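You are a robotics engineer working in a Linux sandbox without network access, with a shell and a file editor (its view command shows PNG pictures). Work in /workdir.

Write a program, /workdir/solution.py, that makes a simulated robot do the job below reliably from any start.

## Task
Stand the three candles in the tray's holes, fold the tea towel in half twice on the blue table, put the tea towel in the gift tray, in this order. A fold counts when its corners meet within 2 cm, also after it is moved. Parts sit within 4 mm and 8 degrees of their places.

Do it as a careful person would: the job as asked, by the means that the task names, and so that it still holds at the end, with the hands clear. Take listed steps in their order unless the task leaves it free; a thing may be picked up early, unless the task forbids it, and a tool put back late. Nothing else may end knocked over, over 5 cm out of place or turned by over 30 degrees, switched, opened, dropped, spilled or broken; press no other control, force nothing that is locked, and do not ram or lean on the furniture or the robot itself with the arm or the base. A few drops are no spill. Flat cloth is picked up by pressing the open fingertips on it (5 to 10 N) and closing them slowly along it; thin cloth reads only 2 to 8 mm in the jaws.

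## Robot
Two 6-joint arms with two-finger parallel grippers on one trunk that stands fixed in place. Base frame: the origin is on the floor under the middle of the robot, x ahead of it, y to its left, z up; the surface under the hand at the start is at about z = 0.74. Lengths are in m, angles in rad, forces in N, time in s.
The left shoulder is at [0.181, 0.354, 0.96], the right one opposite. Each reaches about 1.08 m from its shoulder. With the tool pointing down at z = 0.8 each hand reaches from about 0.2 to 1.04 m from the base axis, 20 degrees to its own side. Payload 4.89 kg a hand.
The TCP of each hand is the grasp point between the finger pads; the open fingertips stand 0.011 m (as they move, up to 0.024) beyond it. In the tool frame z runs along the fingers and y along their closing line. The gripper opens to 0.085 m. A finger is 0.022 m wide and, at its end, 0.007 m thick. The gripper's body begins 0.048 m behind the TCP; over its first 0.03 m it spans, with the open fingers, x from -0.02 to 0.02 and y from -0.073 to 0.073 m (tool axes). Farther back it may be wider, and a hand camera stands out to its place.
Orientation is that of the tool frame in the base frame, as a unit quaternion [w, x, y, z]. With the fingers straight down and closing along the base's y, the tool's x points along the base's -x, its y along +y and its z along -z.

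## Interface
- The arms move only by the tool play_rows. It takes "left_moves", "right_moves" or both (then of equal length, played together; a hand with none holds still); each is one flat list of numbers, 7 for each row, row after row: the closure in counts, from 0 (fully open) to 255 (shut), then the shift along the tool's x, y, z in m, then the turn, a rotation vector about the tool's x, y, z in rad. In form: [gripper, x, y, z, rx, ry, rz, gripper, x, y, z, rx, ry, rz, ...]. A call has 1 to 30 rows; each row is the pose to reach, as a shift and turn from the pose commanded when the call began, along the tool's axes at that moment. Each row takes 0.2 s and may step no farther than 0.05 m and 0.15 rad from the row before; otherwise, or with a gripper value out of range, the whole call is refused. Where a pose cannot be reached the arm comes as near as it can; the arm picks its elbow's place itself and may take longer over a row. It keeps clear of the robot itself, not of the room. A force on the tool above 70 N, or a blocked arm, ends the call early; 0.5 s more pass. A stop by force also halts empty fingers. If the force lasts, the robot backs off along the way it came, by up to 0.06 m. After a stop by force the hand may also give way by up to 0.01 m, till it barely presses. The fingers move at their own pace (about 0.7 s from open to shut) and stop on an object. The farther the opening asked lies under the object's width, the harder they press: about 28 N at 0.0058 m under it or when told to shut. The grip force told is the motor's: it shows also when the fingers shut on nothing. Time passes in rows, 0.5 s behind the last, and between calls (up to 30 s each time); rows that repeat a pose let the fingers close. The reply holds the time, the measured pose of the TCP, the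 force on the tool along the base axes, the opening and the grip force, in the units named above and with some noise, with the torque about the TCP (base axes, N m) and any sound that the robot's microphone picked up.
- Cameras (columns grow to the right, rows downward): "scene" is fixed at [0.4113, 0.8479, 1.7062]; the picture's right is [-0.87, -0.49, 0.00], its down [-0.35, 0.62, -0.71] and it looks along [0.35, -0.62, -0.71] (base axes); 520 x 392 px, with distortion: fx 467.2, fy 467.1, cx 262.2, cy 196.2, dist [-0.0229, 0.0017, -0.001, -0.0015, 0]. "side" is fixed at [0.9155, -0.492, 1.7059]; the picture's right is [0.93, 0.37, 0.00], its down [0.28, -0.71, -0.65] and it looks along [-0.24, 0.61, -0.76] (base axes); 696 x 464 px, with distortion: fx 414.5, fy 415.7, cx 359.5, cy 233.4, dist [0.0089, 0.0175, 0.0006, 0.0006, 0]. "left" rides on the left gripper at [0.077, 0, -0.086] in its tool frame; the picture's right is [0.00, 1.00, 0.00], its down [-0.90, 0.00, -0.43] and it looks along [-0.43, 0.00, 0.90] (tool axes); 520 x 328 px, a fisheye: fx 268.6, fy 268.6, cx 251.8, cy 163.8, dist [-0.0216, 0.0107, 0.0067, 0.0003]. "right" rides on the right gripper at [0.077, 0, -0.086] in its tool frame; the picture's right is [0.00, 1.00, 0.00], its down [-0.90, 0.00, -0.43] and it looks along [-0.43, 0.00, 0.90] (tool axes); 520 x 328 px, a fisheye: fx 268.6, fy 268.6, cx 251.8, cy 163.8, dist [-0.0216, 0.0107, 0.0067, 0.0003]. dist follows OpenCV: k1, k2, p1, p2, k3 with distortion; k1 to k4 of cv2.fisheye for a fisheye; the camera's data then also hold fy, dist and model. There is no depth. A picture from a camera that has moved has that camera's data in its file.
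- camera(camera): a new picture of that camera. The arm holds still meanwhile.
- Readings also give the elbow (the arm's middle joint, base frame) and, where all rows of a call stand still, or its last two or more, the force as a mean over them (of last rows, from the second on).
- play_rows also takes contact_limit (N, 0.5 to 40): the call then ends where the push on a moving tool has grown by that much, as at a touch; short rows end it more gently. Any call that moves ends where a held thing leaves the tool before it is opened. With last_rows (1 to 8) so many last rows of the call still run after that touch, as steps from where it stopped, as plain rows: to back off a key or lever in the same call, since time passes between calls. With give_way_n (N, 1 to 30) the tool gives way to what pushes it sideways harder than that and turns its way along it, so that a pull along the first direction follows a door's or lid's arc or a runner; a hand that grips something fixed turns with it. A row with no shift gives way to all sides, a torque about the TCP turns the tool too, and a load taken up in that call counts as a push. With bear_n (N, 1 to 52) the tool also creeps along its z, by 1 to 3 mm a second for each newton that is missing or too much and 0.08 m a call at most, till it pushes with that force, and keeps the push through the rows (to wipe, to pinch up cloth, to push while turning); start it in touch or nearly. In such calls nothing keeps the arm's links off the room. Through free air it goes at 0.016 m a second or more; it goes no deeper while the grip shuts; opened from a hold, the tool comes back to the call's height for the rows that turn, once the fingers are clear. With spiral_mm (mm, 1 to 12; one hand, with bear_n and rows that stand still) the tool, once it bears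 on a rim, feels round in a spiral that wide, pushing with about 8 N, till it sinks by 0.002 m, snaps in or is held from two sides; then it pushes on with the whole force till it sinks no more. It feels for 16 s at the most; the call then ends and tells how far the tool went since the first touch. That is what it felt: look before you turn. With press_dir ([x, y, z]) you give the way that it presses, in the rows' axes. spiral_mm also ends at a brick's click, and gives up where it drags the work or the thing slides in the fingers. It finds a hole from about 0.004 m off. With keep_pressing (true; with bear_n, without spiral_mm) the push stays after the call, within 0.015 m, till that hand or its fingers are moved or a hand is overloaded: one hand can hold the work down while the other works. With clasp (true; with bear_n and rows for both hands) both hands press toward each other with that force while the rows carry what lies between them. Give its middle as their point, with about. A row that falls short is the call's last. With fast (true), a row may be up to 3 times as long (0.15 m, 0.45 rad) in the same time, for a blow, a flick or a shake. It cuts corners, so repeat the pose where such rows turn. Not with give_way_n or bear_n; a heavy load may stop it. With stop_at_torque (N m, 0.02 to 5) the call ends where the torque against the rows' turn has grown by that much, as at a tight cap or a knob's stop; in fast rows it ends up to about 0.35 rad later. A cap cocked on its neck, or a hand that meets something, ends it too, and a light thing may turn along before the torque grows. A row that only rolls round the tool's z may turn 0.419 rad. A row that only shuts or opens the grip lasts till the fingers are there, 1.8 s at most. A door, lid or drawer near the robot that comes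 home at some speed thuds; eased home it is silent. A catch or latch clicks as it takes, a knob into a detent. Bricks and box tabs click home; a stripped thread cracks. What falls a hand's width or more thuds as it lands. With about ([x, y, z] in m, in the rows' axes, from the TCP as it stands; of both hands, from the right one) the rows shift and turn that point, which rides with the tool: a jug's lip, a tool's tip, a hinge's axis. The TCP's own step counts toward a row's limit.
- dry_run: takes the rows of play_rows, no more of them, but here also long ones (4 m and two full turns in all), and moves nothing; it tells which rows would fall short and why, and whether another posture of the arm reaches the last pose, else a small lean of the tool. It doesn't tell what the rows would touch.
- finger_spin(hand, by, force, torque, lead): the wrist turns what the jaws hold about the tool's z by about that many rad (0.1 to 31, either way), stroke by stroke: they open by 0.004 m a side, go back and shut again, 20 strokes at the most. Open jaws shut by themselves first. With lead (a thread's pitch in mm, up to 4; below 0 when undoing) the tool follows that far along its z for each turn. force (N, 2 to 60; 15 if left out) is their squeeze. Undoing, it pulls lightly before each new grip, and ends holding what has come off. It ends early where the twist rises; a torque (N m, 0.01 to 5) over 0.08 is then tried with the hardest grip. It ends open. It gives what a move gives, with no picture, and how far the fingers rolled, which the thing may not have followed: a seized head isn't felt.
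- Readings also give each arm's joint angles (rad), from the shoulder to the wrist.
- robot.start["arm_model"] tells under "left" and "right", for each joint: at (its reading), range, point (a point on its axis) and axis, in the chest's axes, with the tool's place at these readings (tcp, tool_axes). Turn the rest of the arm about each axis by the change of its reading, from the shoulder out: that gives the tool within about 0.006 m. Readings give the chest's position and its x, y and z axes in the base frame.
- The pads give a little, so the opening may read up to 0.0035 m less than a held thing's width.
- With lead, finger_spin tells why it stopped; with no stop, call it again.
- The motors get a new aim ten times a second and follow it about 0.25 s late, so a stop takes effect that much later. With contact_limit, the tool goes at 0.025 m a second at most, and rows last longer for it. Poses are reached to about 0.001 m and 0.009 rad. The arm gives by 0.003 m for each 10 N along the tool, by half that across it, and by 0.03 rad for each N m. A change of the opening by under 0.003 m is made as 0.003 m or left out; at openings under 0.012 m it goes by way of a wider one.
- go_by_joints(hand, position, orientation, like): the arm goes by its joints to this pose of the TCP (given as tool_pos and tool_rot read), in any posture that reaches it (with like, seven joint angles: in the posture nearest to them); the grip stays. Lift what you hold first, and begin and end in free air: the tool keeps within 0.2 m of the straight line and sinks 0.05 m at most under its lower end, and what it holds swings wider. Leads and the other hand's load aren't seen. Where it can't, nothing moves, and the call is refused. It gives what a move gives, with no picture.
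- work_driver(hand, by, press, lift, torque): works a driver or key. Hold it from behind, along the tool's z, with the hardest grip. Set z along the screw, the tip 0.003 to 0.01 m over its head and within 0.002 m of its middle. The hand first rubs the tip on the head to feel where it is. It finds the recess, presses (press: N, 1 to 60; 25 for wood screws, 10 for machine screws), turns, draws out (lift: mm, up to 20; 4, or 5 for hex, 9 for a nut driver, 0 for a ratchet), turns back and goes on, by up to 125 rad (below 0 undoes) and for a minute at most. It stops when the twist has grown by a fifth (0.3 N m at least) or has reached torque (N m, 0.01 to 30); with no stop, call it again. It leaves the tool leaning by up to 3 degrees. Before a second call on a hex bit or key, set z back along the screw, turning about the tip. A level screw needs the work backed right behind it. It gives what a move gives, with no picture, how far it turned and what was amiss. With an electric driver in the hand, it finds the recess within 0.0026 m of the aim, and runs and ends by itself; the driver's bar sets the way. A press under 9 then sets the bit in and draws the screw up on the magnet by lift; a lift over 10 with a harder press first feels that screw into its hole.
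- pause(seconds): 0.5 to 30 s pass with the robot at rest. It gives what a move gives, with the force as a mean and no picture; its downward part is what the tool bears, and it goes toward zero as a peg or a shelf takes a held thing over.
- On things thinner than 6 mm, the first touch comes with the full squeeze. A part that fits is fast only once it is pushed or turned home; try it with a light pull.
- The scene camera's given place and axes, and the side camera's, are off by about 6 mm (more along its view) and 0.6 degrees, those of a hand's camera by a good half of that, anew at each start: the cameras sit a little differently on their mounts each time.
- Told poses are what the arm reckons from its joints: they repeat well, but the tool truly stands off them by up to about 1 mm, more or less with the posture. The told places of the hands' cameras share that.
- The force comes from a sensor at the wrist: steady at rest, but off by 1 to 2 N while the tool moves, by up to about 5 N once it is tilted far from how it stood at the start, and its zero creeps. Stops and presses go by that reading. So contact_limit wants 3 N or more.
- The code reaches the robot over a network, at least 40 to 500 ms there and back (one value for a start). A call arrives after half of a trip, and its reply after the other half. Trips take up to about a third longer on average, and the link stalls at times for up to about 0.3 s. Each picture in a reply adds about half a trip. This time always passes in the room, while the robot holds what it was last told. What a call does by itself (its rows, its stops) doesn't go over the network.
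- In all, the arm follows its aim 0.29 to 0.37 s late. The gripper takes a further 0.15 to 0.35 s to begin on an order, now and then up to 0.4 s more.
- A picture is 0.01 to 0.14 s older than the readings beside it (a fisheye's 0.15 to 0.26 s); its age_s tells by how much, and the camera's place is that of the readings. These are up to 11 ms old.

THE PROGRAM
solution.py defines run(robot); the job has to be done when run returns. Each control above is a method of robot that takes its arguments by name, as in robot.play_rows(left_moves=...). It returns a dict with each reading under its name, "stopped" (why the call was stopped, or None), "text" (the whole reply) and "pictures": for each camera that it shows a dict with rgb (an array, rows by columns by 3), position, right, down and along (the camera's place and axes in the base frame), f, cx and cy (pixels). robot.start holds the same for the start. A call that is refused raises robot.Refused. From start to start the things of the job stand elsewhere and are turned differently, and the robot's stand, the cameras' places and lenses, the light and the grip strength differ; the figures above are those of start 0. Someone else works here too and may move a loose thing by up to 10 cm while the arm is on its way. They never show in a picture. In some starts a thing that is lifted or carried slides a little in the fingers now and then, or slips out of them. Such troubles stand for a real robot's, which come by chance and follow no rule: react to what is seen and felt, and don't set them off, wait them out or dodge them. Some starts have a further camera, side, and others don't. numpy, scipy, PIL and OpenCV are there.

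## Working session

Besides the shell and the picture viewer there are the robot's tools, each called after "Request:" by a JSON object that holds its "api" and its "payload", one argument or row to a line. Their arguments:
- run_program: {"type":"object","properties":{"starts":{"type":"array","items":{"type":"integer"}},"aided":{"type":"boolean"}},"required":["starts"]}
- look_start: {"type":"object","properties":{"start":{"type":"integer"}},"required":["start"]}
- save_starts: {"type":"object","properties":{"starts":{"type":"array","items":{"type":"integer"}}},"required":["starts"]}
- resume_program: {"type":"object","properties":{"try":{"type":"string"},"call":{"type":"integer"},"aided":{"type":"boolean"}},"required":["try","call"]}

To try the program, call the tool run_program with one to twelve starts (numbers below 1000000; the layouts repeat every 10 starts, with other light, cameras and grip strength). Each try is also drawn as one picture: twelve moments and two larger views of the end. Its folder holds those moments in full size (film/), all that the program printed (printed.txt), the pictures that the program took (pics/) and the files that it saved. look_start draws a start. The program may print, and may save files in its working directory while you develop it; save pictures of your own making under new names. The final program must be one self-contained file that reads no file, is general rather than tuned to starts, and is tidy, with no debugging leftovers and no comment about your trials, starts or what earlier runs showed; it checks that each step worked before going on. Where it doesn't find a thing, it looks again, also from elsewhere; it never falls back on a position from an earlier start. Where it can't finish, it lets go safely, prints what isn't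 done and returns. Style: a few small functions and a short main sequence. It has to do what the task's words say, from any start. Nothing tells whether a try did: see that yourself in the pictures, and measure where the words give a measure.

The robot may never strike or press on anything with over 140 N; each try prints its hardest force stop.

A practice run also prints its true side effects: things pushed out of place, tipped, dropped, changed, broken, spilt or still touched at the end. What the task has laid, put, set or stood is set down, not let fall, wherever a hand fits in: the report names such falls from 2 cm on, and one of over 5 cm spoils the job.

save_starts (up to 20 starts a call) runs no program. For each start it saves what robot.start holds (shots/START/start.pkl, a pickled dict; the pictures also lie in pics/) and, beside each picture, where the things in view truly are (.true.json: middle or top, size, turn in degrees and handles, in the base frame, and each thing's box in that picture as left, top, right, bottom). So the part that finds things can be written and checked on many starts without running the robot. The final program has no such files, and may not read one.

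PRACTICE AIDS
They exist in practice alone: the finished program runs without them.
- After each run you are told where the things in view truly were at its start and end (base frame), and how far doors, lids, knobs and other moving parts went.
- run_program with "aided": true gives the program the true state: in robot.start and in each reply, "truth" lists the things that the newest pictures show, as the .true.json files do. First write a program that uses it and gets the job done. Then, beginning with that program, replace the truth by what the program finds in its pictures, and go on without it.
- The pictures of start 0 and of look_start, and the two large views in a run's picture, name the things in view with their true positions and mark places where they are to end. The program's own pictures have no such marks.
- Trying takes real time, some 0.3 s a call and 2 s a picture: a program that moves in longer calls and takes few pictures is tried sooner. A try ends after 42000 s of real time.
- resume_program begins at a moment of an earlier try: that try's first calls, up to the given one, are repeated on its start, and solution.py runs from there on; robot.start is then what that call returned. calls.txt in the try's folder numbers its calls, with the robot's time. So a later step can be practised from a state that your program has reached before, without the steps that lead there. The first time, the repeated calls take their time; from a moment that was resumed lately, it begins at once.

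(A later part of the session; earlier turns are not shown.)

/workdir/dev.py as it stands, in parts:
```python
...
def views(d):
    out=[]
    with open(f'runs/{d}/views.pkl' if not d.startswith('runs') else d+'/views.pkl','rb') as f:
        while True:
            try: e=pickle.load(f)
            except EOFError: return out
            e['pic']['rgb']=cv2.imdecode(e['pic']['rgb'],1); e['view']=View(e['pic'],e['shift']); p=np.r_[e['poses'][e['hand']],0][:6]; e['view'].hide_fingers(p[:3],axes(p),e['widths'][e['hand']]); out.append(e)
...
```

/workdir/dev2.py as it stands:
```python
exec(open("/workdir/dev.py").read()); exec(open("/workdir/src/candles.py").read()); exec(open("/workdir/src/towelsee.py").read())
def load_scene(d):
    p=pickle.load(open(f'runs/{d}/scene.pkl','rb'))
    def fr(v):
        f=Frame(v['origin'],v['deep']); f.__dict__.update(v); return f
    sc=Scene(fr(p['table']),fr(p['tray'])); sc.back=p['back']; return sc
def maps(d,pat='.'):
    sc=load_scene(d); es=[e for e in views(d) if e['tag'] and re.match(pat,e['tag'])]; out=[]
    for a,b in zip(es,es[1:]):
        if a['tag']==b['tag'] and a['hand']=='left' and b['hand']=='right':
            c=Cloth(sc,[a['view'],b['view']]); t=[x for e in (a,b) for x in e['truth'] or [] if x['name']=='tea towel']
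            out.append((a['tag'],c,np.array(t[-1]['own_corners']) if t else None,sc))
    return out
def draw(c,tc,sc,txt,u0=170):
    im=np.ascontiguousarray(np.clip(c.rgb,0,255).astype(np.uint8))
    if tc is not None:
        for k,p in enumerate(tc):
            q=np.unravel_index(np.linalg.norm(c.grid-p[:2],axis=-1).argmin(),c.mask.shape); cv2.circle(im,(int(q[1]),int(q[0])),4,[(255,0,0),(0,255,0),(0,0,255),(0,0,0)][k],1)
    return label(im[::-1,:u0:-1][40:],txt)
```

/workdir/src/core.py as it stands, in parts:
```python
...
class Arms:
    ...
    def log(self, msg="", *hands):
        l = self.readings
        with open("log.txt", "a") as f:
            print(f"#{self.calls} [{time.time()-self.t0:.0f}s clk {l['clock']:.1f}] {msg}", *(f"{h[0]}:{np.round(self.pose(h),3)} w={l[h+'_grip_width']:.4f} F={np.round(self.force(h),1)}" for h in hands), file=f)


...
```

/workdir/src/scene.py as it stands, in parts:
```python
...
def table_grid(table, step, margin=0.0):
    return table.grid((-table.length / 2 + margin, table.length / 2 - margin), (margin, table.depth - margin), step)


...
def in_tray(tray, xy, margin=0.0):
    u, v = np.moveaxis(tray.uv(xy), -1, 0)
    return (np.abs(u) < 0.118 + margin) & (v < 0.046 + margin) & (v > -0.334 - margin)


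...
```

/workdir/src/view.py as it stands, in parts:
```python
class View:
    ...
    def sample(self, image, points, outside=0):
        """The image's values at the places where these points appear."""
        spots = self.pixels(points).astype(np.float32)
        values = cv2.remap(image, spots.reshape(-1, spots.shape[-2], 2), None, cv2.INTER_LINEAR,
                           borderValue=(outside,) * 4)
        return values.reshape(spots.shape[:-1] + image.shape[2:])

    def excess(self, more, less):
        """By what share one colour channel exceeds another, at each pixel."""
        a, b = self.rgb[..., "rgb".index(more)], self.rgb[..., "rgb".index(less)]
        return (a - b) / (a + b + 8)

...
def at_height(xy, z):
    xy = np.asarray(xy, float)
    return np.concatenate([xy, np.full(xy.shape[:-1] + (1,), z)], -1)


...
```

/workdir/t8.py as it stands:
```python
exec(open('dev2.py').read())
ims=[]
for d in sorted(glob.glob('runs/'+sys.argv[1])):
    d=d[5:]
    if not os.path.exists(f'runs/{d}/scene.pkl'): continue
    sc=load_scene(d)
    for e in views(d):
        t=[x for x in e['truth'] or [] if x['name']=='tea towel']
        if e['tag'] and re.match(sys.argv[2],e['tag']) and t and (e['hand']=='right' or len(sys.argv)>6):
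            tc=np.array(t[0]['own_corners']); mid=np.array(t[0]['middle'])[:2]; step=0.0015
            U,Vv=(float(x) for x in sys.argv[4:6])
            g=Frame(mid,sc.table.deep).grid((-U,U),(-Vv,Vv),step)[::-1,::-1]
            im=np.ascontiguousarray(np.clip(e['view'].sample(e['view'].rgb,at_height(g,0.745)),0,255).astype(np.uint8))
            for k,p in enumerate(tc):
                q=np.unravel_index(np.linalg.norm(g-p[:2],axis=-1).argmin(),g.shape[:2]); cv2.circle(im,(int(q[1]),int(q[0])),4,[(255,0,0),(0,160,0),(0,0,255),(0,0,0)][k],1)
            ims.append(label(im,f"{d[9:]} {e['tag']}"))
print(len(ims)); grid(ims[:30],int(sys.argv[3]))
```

View /workdir/pics/m.png

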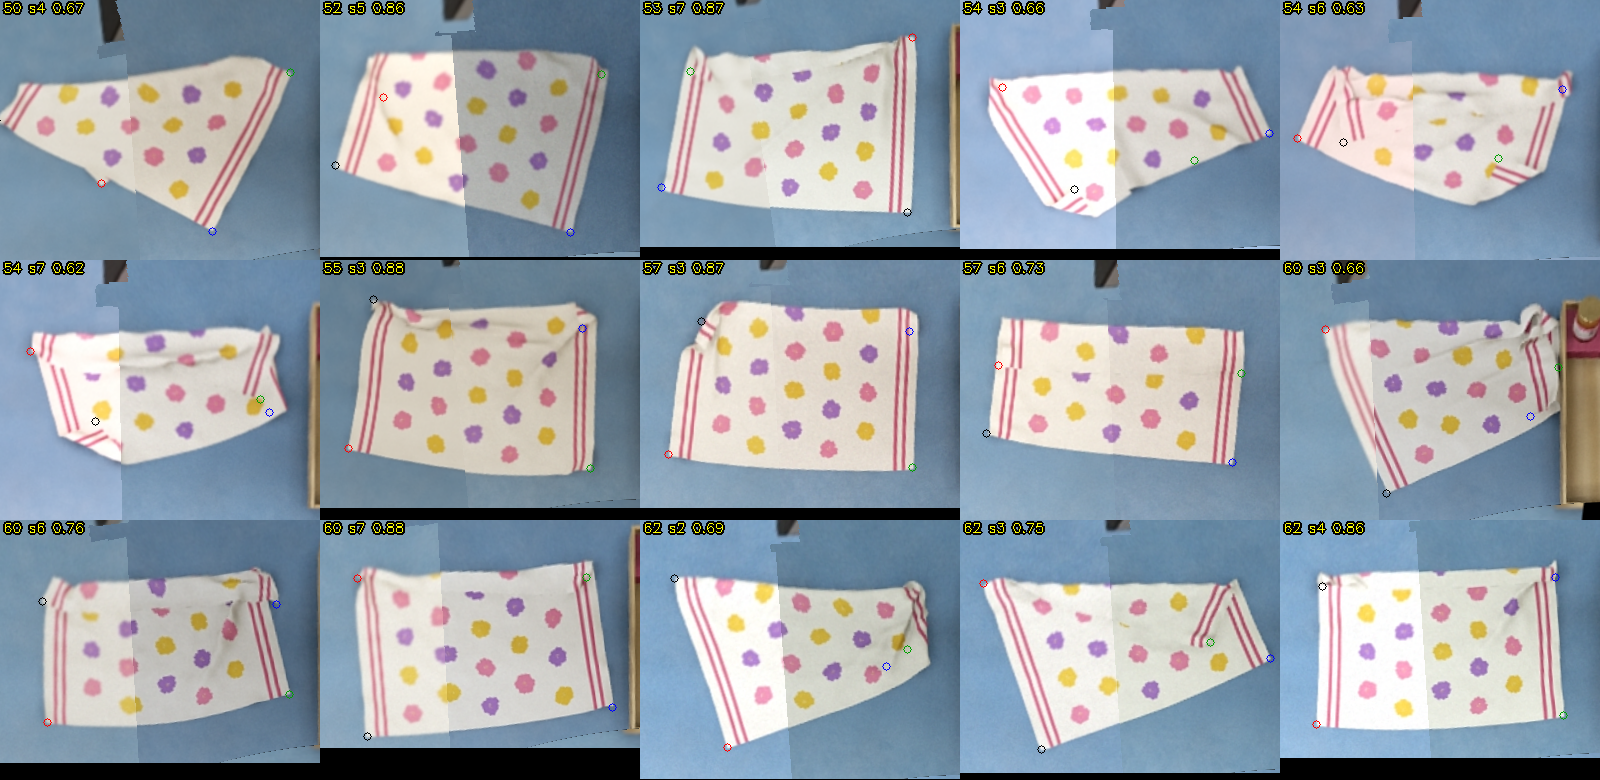

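```bash
cd /workdir; python3 - <<'E'
exec(open('dev2.py').read())
e=[e for e in views('010_start53') if e['tag']=='fold1'][0]
print([x for x in e['truth'] if x['name']=='tea towel'])
E
sed -i "s/mid=np.array(t\[0\]\['middle'\])\[:2\]/mid=np.array(t[0]['center'])[:2]/" t8.py; python3 t8.py '010_*' 'fold|tray' 3 0.3 0.2; sed -n '/#10[0-6] /p' runs/010_start51/log.txt | cut -c1-420
```

```text
[{'name': 'tea towel', 'centre': [0.697, 0.176, 0.742], 'corners': [[0.582, 0.404, 0.742], [0.623, -0.083, 0.741], [0.791, -0.068, 0.753], [0.787, 0.425, 0.741]], 'top_z': 0.757, 'own_corners': [[0.623, -0.083, 0.741], [0.582, 0.404, 0.742], [0.652, 0.437, 0.741], [0.619, -0.052, 0.746]], 'lies_open': 0.55}]
#100 [961s clk 203.6] == s3: [[-79, -414, 6], [-71, -510, 0], [83, -680, 1], [51, -486, 0]] open 0.24 top 0.806
#100 [961s clk 203.6] neat [0.59, 0.0, 0.83, 0.0] area 0.23
#100 [961s clk 203.6] variant {'opening': 0.04, 'inset': 0.03, 'fast': False, 'shake': False, 'sweep': 0.0}
#100 [961s clk 203.6] chosen l3:0.52/88 r2:0.83/3
#106 [1082s clk 219.7] SHORT 0.002 hardest press of base, trunk or arm so far: 38 N | stops so far: 3, the hardest at 90 N | stopped in row 2 (right hand): the force on the tool passed its limit at 90 N (the readings are from after the stop); the commanded pose is now the measured one l:[ 0.636 -0.29   0.767 -0.551 -0.006  0.   ] w=0.0022 F=[-1.2 -0.3  4.7]
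#106 [1082s clk 219.7] SHORT 0.002 hardest press of base, trunk or arm so far: 38 N | stops so far: 3, the hardest at 90 N | stopped in row 2 (right hand): the force on the tool passed its limit at 90 N (the readings are from after the stop); the commanded pose is now the measured one r:[ 0.455 -0.423  0.766 -0.993  0.003 -0.001] w=0.0000 F=[-2.2  1.1 11.3]
#106 [1082s clk 219.7] pinched 0.04 l:[ 0.636 -0.29   0.767 -0.551 -0.006  0.   ] w=0.0022 F=[-1.2 -0.3  4.7] r:[ 0.455 -0.423  0.766 -0.993  0.003 -0.001] w=0.0000 F=[-2.2  1.1 11.3]Traceback (most recent call last):
  File "/workdir/t8.py", line 10, in <module>
    tc=np.array(t[0]['own_corners']); mid=np.array(t[0]['center'])[:2]; step=0.0015
                                                   ~~~~^^^^^^^^^^
KeyError: 'center'
```

View /workdir/pics/m.png

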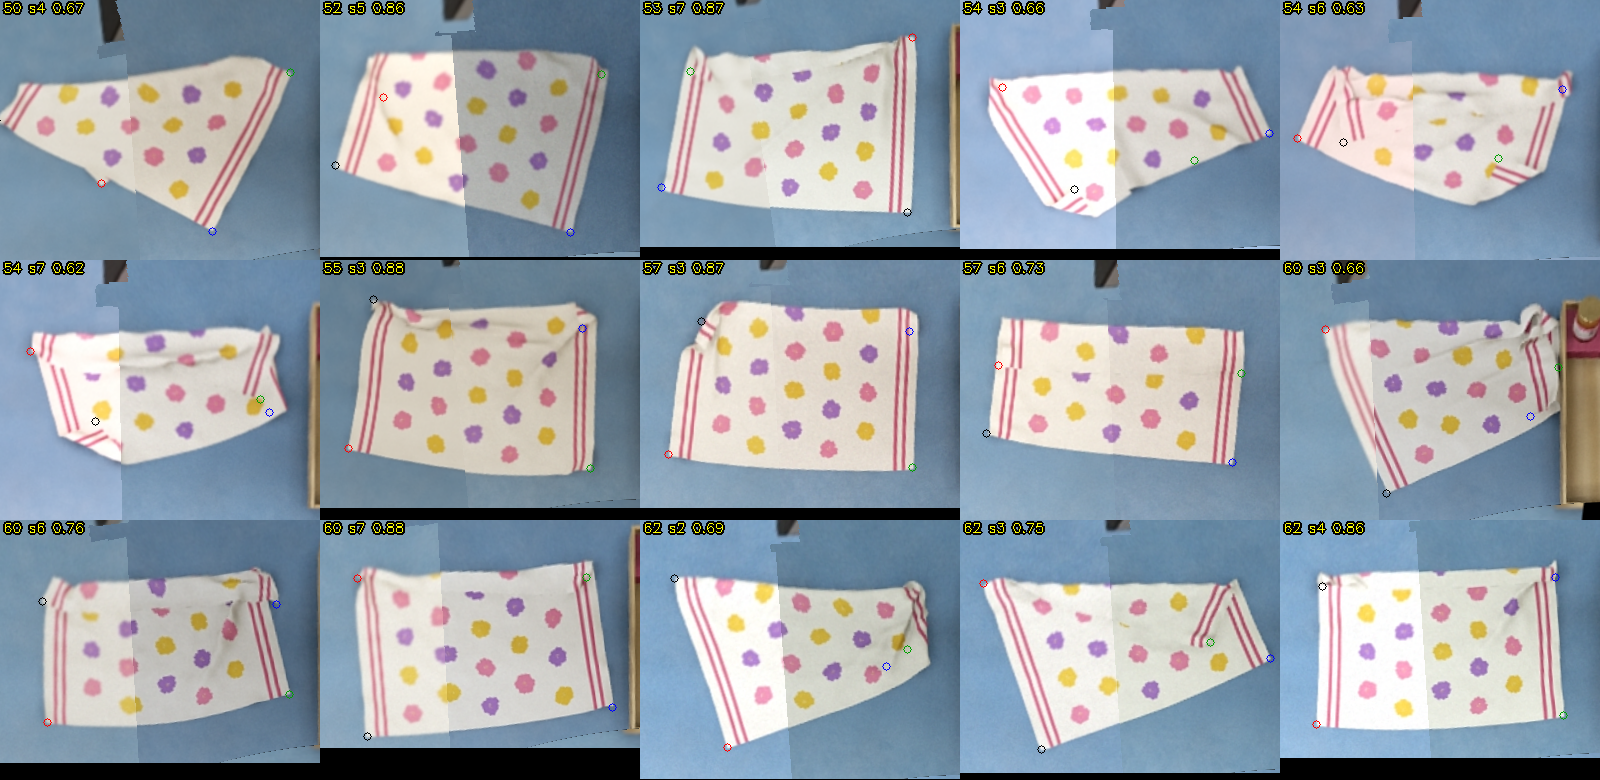

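```bash
cd /workdir; sed -i "s/'center'/'centre'/" t8.py; rm pics/m.png; python3 t8.py '010_*' 'fold|tray' 3 0.3 0.2
```

```text
9
```

View /workdir/pics/m.png

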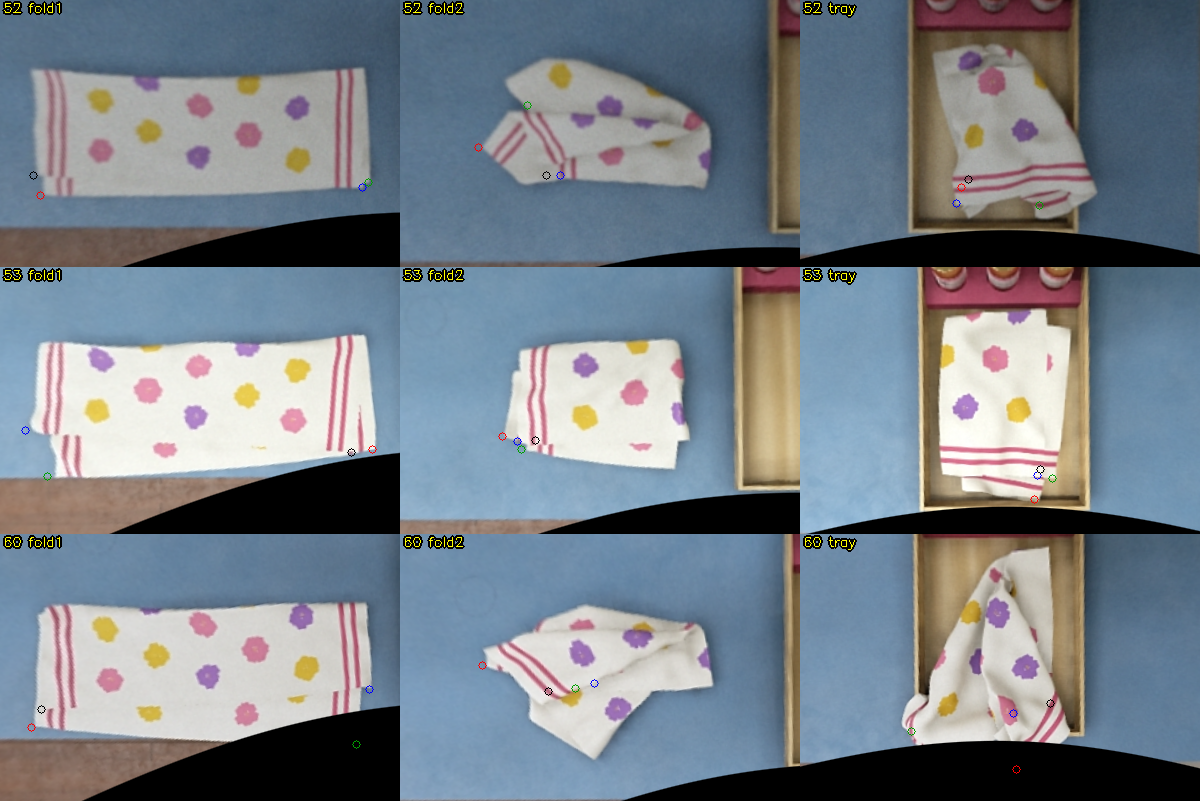

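```bash
cd /workdir
python3 - <<'E'
exec(open('dev2.py').read())
import ast
for d in sorted(glob.glob('runs/010_*')):
    T=open(d+'/log.txt').read()
    C=np.array([ast.literal_eval(m) for m in re.findall(r'== (?:s\d|fold1): (\[\[.*?\]\])',T)])
    D=lambda a,b:np.sort(np.linalg.norm(C[:,a]-C[:,b],axis=1))[-1]
    sh=[(np.array(ast.literal_eval(a))[:,2].sum()-np.array(ast.literal_eval(b))[:,2].sum()) for a,b in re.findall(r'== hung: (\[\[.*?\]\]).*\n.*== shaken: (\[\[.*?\]\])',T)]
    e=[e for e in views(d) if e['tag']]; sc=load_scene(d[5:]); out=[]
    for x in e[-4:-2]:
        v=x['view']; g=at_height(table_grid(sc.table,0.004,0.02),0.742); ok=v.sample(v.clear,g)>.9
        rb,rg=v.sample(v.excess('r','b'),g),v.sample(v.excess('r','g'),g); L=v.sample(v.rgb[...,1],g)
        bare=ok&(rb<-0.08); white=ok&~in_tray(sc.tray,g[...,:2],0.03)&(rb>np.median(rb[bare])+0.15)
        out.append(f"bare {np.median(rb[bare]):.2f} {np.median(rg[bare]):.2f} sd {rg[bare].std():.3f} white {np.median(rb[white]):.2f} {np.median(rg[white]):.2f}")
    print(d[-2:], np.round([D(0,1),D(2,3),D(1,2),D(0,3)]), 'shake drop',[int(x) for x in sh], re.findall(r"open2': ([0-9.]+)",T)[-1:], *out)
E
```

```text
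50 [465. 485. 354. 267.] shake drop [7, 463, 3, 4, -11] [] bare -0.17 -0.11 sd 0.039 white 0.04 0.01 bare -0.18 -0.11 sd 0.013 white 0.05 0.02
51 [471. 447. 347. 240.] shake drop [-29, 0, 32, -1, 4] [] bare -0.19 -0.11 sd 0.011 white 0.06 0.02 bare -0.18 -0.11 sd 0.014 white 0.06 0.02
52 [491. 493. 322. 167.] shake drop [21, -2] ['0.045'] bare -0.22 -0.13 sd 0.018 white 0.00 -0.00 bare -0.16 -0.10 sd 0.036 white 0.06 0.02
53 [489. 494. 331. 350.] shake drop [0] ['0.07'] bare -0.20 -0.12 sd 0.013 white 0.02 0.00 bare -0.20 -0.12 sd 0.038 white 0.03 0.01
54 [470. 452. 188. 252.] shake drop [4, 3] [] bare -0.16 -0.08 sd 0.041 white 0.05 0.04 bare -0.21 -0.12 sd 0.027 white 0.03 0.01
55 [486. 475. 296. 331.] shake drop [8, -2, 8, 10] [] bare -0.17 -0.11 sd 0.042 white 0.06 0.02 bare -0.16 -0.10 sd 0.010 white 0.06 0.02
56 [464. 456. 324. 343.] shake drop [3, 6, 11] [] bare -0.15 -0.09 sd 0.040 white 0.07 0.03 bare -0.22 -0.14 sd 0.032 white 0.01 -0.01
57 [489. 494. 272. 319.] shake drop [12, 4] [] bare -0.17 -0.10 sd 0.042 white 0.05 0.02 bare -0.18 -0.10 sd 0.019 white 0.05 0.02
58 [472. 469. 231. 252.] shake drop [1, 0] [] bare -0.17 -0.10 sd 0.039 white 0.06 0.02 bare -0.22 -0.14 sd 0.014 white 0.02 -0.00
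59 [483. 460. 329. 328.] shake drop [0] [] bare -0.17 -0.10 sd 0.044 white 0.06 0.03 bare -0.18 -0.12 sd 0.013 white 0.04 0.00
60 [488. 493. 277. 354.] shake drop [9, 2] ['0.045'] bare -0.21 -0.12 sd 0.016 white 0.01 0.00 bare -0.17 -0.11 sd 0.035 white 0.03 0.01
62 [493. 493. 279. 354.] shake drop [15] [] bare -0.21 -0.12 sd 0.042 white 0.02 0.01 bare -0.21 -0.13 sd 0.031 white 0.02 -0.00
```

```bash
cd /workdir; python3 - <<'E'
import re,glob,collections,numpy as np
R=collections.defaultdict(list)
for d in glob.glob('runs/010_*'):
    for l in open(d+'/log.txt'):
        m=re.search(r'pinched ([0-9.]+)',l)
        if m:
            for p,w,F in re.findall(r'[lr]:\[(.*?)\] w=([0-9.]+) F=\[(.*?)\]',l): R[m[1]].append((float(F.split()[2]),float(p.split()[2]),float(w)))
for k,v in sorted(R.items()):
    v=np.array(v); print(k,len(v),np.percentile(v[:,0],[10,50,90,100]).round(1),np.percentile(v[:,1],[10,50,90]).round(4))
E
grep -n "play_rows" runs/010_start53/calls.txt | sed -n '100,104p' | cut -c1-200; python3 - <<'E'
import pickle
s=pickle.load(open('/workdir/shots/'+sorted(__import__('os').listdir('/workdir/shots'))[0]+'/start.pkl','rb'))
for j in s['arm_model']['right']['joints'] if 'joints' in s['arm_model']['right'] else s['arm_model']['right'].items(): print(j)
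E
```

```text
0.04 103 [ 4.6  5.7  6.9 11.3] [0.765 0.766 0.769]
0.045 2 [8.3 8.6 9.  9.1] [0.7661 0.7665 0.7669]
0.05 6 [7.4 8.2 9.  9.4] [0.766 0.766 0.766]
0.055 3 [10.  10.  10.2 10.3] [0.7672 0.768  0.768 ]
0.06 34 [ 7.8  9.7 11.6 14.7] [0.766  0.7665 0.768 ]
0.07 1 [17.3 17.3 17.3 17.3] [0.766 0.766 0.766]
126:126 276.0 s play_rows
129:129 280.6 s play_rows
130:130 282.9 s play_rows
131:131 285.0 s play_rows
132:132 286.2 s play_rows
('at', [0.27157, 0.44733, 0.0, 1.41354, 1.86174, 1.57062, 0.2721])
('range', [[-2.96706, 2.96706], [-1.65806, 1.95477], [0.0, 0.0], [0.03491, 2.86234], [-1.15192, 4.76475], [-2.96706, 2.96706], [-3.05433, 3.05433]])
('point', [[0.06, -0.42, 0.0], [0.023, -0.2871, 0.0], [0.023, -0.2871, 0.0], [0.2352, -0.3639, 0.3832], [0.5971, -0.2632, 0.2711], [0.563, -0.1408, 0.2711], [0.6594, -0.114, 0.1711]])
('axis', [[0.0, 0.0, 1.0], [-0.2683, 0.9633, 0.0], [0.0, 0.0, 0.0], [-0.2683, 0.9633, 0.0], [0.2683, -0.9633, 0.0], [-0.9633, -0.2683, -0.0008], [0.0008, 0.0003, -1.0]])
('slides', [False, False, False, False, False, False, False])
('tcp', [0.6595, -0.1139, 0.0291])
('tool_axes', [[-1.0, 0.0004, -0.0008], [0.0004, 1.0, 0.0003], [0.0008, 0.0003, -1.0]])
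```

```bash
cd /workdir && ls && cat build.sh && wc -l src/* exp.py && cat src/core.py src/view.py
```

```text
brief.py
build.sh
dev.py
dev2.py
exp.py
kin_check.py
mont.py
pics
rig.py
runs
shots
solution.py
src
start0
t1.py
t2.py
t3.py
t4.py
t5.py
t6.py
t7.py
t8.py
#!/bin/bash
cd /workdir; cat src/core.py src/view.py src/scene.py src/candles.py src/towelsee.py src/towel.py ${1:-exp.py} > solution.py; python3 -c "import runpy; runpy.run_path('solution.py')"
  303 src/candles.py
  198 src/core.py
  175 src/scene.py
  189 src/towel.py
   88 src/towelsee.py
  112 src/view.py
  187 exp.py
 1252 total
import time, pickle
import re

import cv2
import numpy as np
from scipy import ndimage, optimize, spatial
from scipy.spatial.transform import Rotation
np.set_printoptions(precision=4, suppress=True)

HANDS = ("left", "right")
OTHER = {"left": "right", "right": "left"}
SIDE = {"left": 1, "right": -1}
TABLE_Z = 0.74
JAW_SPAN = 0.085
CAMERA_MOUNT = np.array([0.077, 0.0, -0.086])


def unit(v):
    return np.asarray(v, float) / np.linalg.norm(v)


def wrap(angle, period=2 * np.pi):
    return (angle + period / 2) % period - period / 2


def heading(v):
    return np.arctan2(v[1], v[0])


def towards(angle):
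    return np.array([np.cos(angle), np.sin(angle)])


def across(v):
    return np.array([-v[1], v[0]])


def pose_at(place, yaw, tilt=0.0, roll=0.0):
    """The fingers close at right angles to the direction yaw; they lean towards it by tilt and to its left by roll."""
    return np.array([*place, yaw, tilt, roll])


def axes(pose):
    return Rotation.from_euler("ZXY", [pose[3], pose[5], np.pi - pose[4]]).as_matrix()


def arm_base(hand):
    return np.array([0.06, 0.42 * SIDE[hand], 0.96])


def bearing(hand, xy):
    return heading(np.asarray(xy)[:2] - arm_base(hand)[:2])


def near_bearing(hand, xy, yaw, period=2 * np.pi):
    """The same direction (or line, with a period of pi) as yaw, with the wrist turned least."""
    return bearing(hand, xy) + wrap(yaw - bearing(hand, xy), period)


def spare_reach(hand, pose):
    """How far the arm is from being stretched out; negative where it can't take the pose."""
    tool = axes(pose)
    wrist = pose[:3] - 0.242 * tool[:, 2] - arm_base(hand)
    swing = heading(wrist) + SIDE[hand] * np.arcsin(min(0.134 / np.hypot(*wrist[:2]), 1))
    normal = np.array([-np.sin(swing), np.cos(swing), 0])
    link = np.cross(tool[:, 2], normal)
    roll = np.arctan2(normal @ tool[:, 0], normal @ tool[:, 1])
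    if abs(roll) > 2.95 or np.linalg.norm(link) < 0.3:
        return -1.0
    forearm_end = wrist - 0.1 * unit(link)
    return 0.817 - np.sqrt(max(forearm_end @ forearm_end - 0.134 ** 2, 0))


def within_reach(hand, pose):
    """This pose, drawn in towards the shoulder as far as the arm's reach needs."""
    inwards = np.r_[-towards(bearing(hand, pose)), 0, 0, 0, 0]
    nearer = (pose + shift * inwards for shift in np.arange(0, 0.3, 0.004))
    return next((near for near in nearer if spare_reach(hand, near) > 0.008), pose)


class Arms:
    """Moves the hands along straight lines and keeps the newest readings."""

    def __init__(self, robot):
        self.robot, self.readings = robot, robot.start
        self.aim = {hand: self.pose(hand) for hand in HANDS}
        self.jaws = {hand: (0.0 if self.readings[hand + "_grip_force"] > 8 else min(self.width(hand), JAW_SPAN)) for hand in HANDS}
        self.commanded = {hand: self.frame(hand) for hand in HANDS}
        self.t0 = time.time()
        self.truth = robot.start.get("truth")
        self.calls = 0
        self.tag = ""
        self.mount = {}

    def frame(self, hand):
        w, x, y, z = self.readings[hand + "_tool_rot"]
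        return np.array(self.readings[hand + "_tool_pos"]), Rotation.from_quat([x, y, z, w]).as_matrix()

    def pose(self, hand):
        place, tool = self.frame(hand)
        yaw, roll, pitch = Rotation.from_matrix(tool).as_euler("ZXY")
        return pose_at(place, near_bearing(hand, place, yaw), wrap(np.pi - pitch), roll)

    def width(self, hand):
        return self.readings[hand + "_grip_width"]

    def force(self, hand):
        return np.array(self.readings.get(hand + "_mean force", self.readings[hand + "_wrist_force"]))

    def play(self, rows, **options):
        """rows: for each hand a list of (pose, opening). Returns why the call stopped, if it did."""
        moves = {}
        for hand, steps in rows.items():
            place, tool = self.commanded[hand]
            moves[hand + "_moves"] = [
                float(number) for pose, opening in steps
                for number in (round(255 * (1 - opening / JAW_SPAN)), *(tool.T @ (pose[:3] - place)),
                               *Rotation.from_matrix(tool.T @ axes(pose)).as_rotvec())]
        self.readings = self.robot.play_rows(**moves, **options)
        self.calls += 1
        for hand, steps in rows.items():
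            self.aim[hand], self.jaws[hand] = steps[-1]
            self.commanded[hand] = self.aim[hand][:3], axes(self.aim[hand])
            place, tool = self.frame(hand)
            off = np.linalg.norm(place - self.aim[hand][:3])
            if off > 0.0012 or np.abs(tool - self.commanded[hand][1]).max() > 0.008:
                self.aim[hand], self.commanded[hand] = self.pose(hand), (place, tool)
            if not options and (off > 0.008 or self.readings["stopped"]):  # dev
                self.log(f"SHORT {off:.3f} " + self.text(), hand)  # dev
        return self.readings["stopped"]

    def move(self, paths, speed=0.24, jaws=None, cloth=False, **options):
        """Takes each hand through its poses, all in step; jaws: openings to take on the way.
        With cloth, it goes on where the robot stops for a lost load: one layer reads like none."""
        paths = {hand: np.vstack([self.aim[hand], path]) for hand, path in paths.items()}
        legs = max(len(path) for path in paths.values())
        paths = {hand: np.vstack([path] + [path[-1]] * (legs - len(path))) for hand, path in paths.items()}
        steps = np.abs(np.diff(list(paths.values()), axis=1))
        cost = np.maximum(np.linalg.norm(steps[..., :3], axis=2) / (0.2 * speed),
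                          np.linalg.norm(steps[..., 3:], axis=2) / 0.145).max(axis=0)
        counts = np.ceil(cost + 1e-6).astype(int)
        opening = {**self.jaws, **(jaws or {})}
        rows = {hand: [(path[k] + (path[k + 1] - path[k]) * (i + 1) / n, opening[hand])
                       for k, n in enumerate(counts) for i in range(n)] for hand, path in paths.items()}
        for first in range(0, counts.sum(), 30):
            stopped = self.play({hand: steps[first:first + 30] for hand, steps in rows.items()}, **options)
            if stopped and cloth and "left the tool" in stopped:
                done = first + int(re.search(r"row (\d+)", self.readings["text"])[1])
                rest = {hand: [pose for pose, _ in steps[min(done, len(steps) - 1):]] for hand, steps in rows.items()}
                return self.move(rest, speed, jaws, cloth, **options)
            if stopped:
                return stopped
        return None

    def grip(self, openings, rows=1, **options):
        """Brings the jaws to these openings in so many rows."""
        return self.play({hand: [(self.aim[hand], w) for w in np.linspace(self.jaws[hand], opening, rows + 1)[1:]]
                          for hand, opening in openings.items()}, **options)

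    def look(self, hand):
        """A new view from this hand's camera; the first one also finds how the camera sits on its mount."""
        reply = self.robot.camera(camera=hand)
        picture, (place, tool) = reply["pictures"][hand], self.frame(hand)
        if hand not in self.mount and self.width(hand) > 0.08:
            error, clarity = mount_error(View(picture), place, tool, self.width(hand))
            if clarity > 0.5:
                self.mount[hand] = error
        view = View(picture, tool @ self.mount.get(hand, np.zeros(3)))
        view.hide_fingers(place, tool, self.width(hand))
        self.calls += 1  # dev
        self.truth = reply.get("truth") or self.truth  # dev
        ok, png = cv2.imencode(".png", picture["rgb"])  # dev
        with open("views.pkl", "ab") as f:  # dev
            pickle.dump(dict(call=self.calls, hand=hand, pic={**picture, "rgb": png}, shift=view.position - picture["position"], truth=reply.get("truth"), poses={h: self.pose(h) for h in HANDS}, widths={h: self.width(h) for h in HANDS}, tag=self.tag), f)  # dev
        return view

    def text(self):
        return " | ".join(l for l in self.readings["text"].split("\n") if not l.startswith(("left", "right", "chest", "clock")))

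    def thing(self, name):
        return [x for x in self.truth if x["name"] == name]

    def log(self, msg="", *hands):
        l = self.readings
        with open("log.txt", "a") as f:
            print(f"#{self.calls} [{time.time()-self.t0:.0f}s clk {l['clock']:.1f}] {msg}", *(f"{h[0]}:{np.round(self.pose(h),3)} w={l[h+'_grip_width']:.4f} F={np.round(self.force(h),1)}" for h in hands), file=f)


def view_pose(hand, target, distance, yaw=None, slant=0.2, offset=0.2):
    """The steepest reachable pose whose camera has the target in the clear part of its picture."""
    yaw = bearing(hand, target) if yaw is None else yaw
    for slant in np.arange(slant, 1.2, 0.05):
        pose = pose_at(target, yaw, slant - offset)
        sight = np.array([*(np.sin(slant) * towards(yaw)), -np.cos(slant)])
        pose[:3] = target - distance * sight - axes(pose) @ CAMERA_MOUNT
        if spare_reach(hand, pose) > 0.02:
            return pose
    return None


class View:
    """A picture with its camera's geometry."""

    def __init__(self, picture, shift=(0, 0, 0)):
        self.rgb = np.asarray(picture["rgb"], np.float32)
        self.lens = picture
        self.axes = np.array([picture["right"], picture["down"], picture["along"]], float)
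        self.position = np.array(picture["position"], float) + shift
        self.clear = np.ones(self.rgb.shape[:2], np.float32)

    def hide_fingers(self, place, tool, width):
        """Marks the pixels that the hand's own fingers cover, and those outside the lens's circle."""
        pad, tip = width / 2, 0.026 - 1.8 * width ** 2
        finger = np.array([[x * half, y, z] for x in (-1, 1) for half, y, z in (
            (0.013, pad - 0.002, tip), (0.013, pad + 0.01, tip), (0.02, pad + 0.04, tip - 0.035),
            (0.02, pad - 0.002, -0.045), (0.02, pad + 0.06, -0.06))])
        for side in (1, -1):
            outline = cv2.convexHull(np.int32(self.pixels(place + finger * [1, side, 1] @ tool.T)))
            cv2.fillConvexPoly(self.clear, outline, 0)
        rows, columns = np.indices(self.clear.shape)
        self.clear[(np.hypot(columns - self.lens["cx"], rows - self.lens["cy"]) > 1.05 * self.lens["f"])
                   | (rows > 0.9 * len(rows))] = 0

    def pixels(self, points):
        """Where points of the base frame appear: (column, row)."""
        lens = self.lens
        x, y, z = np.moveaxis((np.asarray(points, float) - self.position) @ self.axes.T, -1, 0)
        off_axis = np.hypot(x, y) + 1e-12
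        angle = np.arctan2(off_axis, z)
        k = list(lens.get("dist", [0] * 5))
        if lens.get("model") == "fisheye":
            radius = angle * np.polyval([k[3], k[2], k[1], k[0], 1], angle ** 2)
        else:
            radius = np.tan(np.minimum(angle, 1.2))
            radius = radius * np.polyval([k[4], k[1], k[0], 1], radius ** 2)
        return np.stack([lens["cx"] - 0.5 + lens["f"] * radius * x / off_axis,
                         lens["cy"] - 0.5 + lens.get("fy", lens["f"]) * radius * y / off_axis], -1)

    def sample(self, image, points, outside=0):
        """The image's values at the places where these points appear."""
        spots = self.pixels(points).astype(np.float32)
        values = cv2.remap(image, spots.reshape(-1, spots.shape[-2], 2), None, cv2.INTER_LINEAR,
                           borderValue=(outside,) * 4)
        return values.reshape(spots.shape[:-1] + image.shape[2:])

    def excess(self, more, less):
        """By what share one colour channel exceeds another, at each pixel."""
        a, b = self.rgb[..., "rgb".index(more)], self.rgb[..., "rgb".index(less)]
        return (a - b) / (a + b + 8)

    def blue(self):
        """From 0 to 1: how much each pixel looks like the table top."""
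        return np.clip(np.minimum(self.excess("b", "r") / 0.14, self.excess("g", "r") / 0.08), 0, 1)

    def pink(self):
        """From 0 to 1: how much each pixel looks like the tray's insert or the towel's stripes."""
        return np.clip(np.minimum(self.excess("r", "g") / 0.3, self.excess("b", "g") / 0.08 + 0.3), 0, 1)

    def amber(self):
        """From 0 to 1: how much each pixel looks like the candles' glass."""
        return np.clip(np.minimum((self.excess("r", "g") - 0.15) / 0.06, (self.excess("g", "b") - 0.01) / 0.08), 0, 1)


def at_height(xy, z):
    xy = np.asarray(xy, float)
    return np.concatenate([xy, np.full(xy.shape[:-1] + (1,), z)], -1)


def best_shift(score, dimensions, span, steps=9):
    """The shift within +-span with the highest score (which takes many shifts at once), and that score."""
    grid = np.stack(np.meshgrid(*[np.linspace(-1, 1, steps)] * dimensions), -1).reshape(-1, dimensions)
    shift = np.zeros(dimensions)
    while span > 0.0002:
        scores = score(shift + span * grid)
        shift, span = shift + span * grid[scores.argmax()], span * 2.5 / (steps - 1)
    return shift, scores.max()


def mount_error(view, place, tool, width):
    """How far the hand's camera sits from its told place (tool axes), from the outline of the open fingers."""
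    def outline(grow):
        side, tip, pad = 0.011 + grow, 0.011 + grow, width / 2 - grow
        corners = np.array([[-side, pad, -0.012], [-side, pad, tip], [side, pad, tip],
                            [side, pad + 0.007 + 2 * grow, tip], [side, pad + 0.007 + 2 * grow, 0.002]])
        finger = np.vstack([np.linspace(a, b, 14)[2:-2] for a, b in zip(corners, corners[1:])])
        return place + np.vstack([finger, finger * [1, -1, 1]]) @ tool.T

    shade = np.log(cv2.GaussianBlur(view.rgb[..., 2], (0, 0), 0.8) + 40)

    def contrast(shifts):
        moved = (shifts @ tool.T)[:, None]
        step = view.sample(shade, outline(0.0006) - moved) - view.sample(shade, outline(-0.0006) - moved)
        return np.tanh(step / 0.4).mean(axis=1)

    return best_shift(contrast, 3, 0.01, 21)


def circle(radius, count=48):
    return radius * towards(np.linspace(0, 2 * np.pi, count, endpoint=False)).T


def fit_disc(view, around, guess, radius, z, span=0.012):
    """The middle of a level disc that shows as a gap in the image `around`, and how clear its rim is."""
    def contrast(shifts):
        middles = (guess + shifts)[:, None]
        outer, inner = (view.sample(around, at_height(middles + circle(radius + d), z)) for d in (0.002, -0.002))
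        return (outer - inner).mean(axis=1)

    shift, clarity = best_shift(contrast, 2, span, 13)
    return guess + shift, clarity
```

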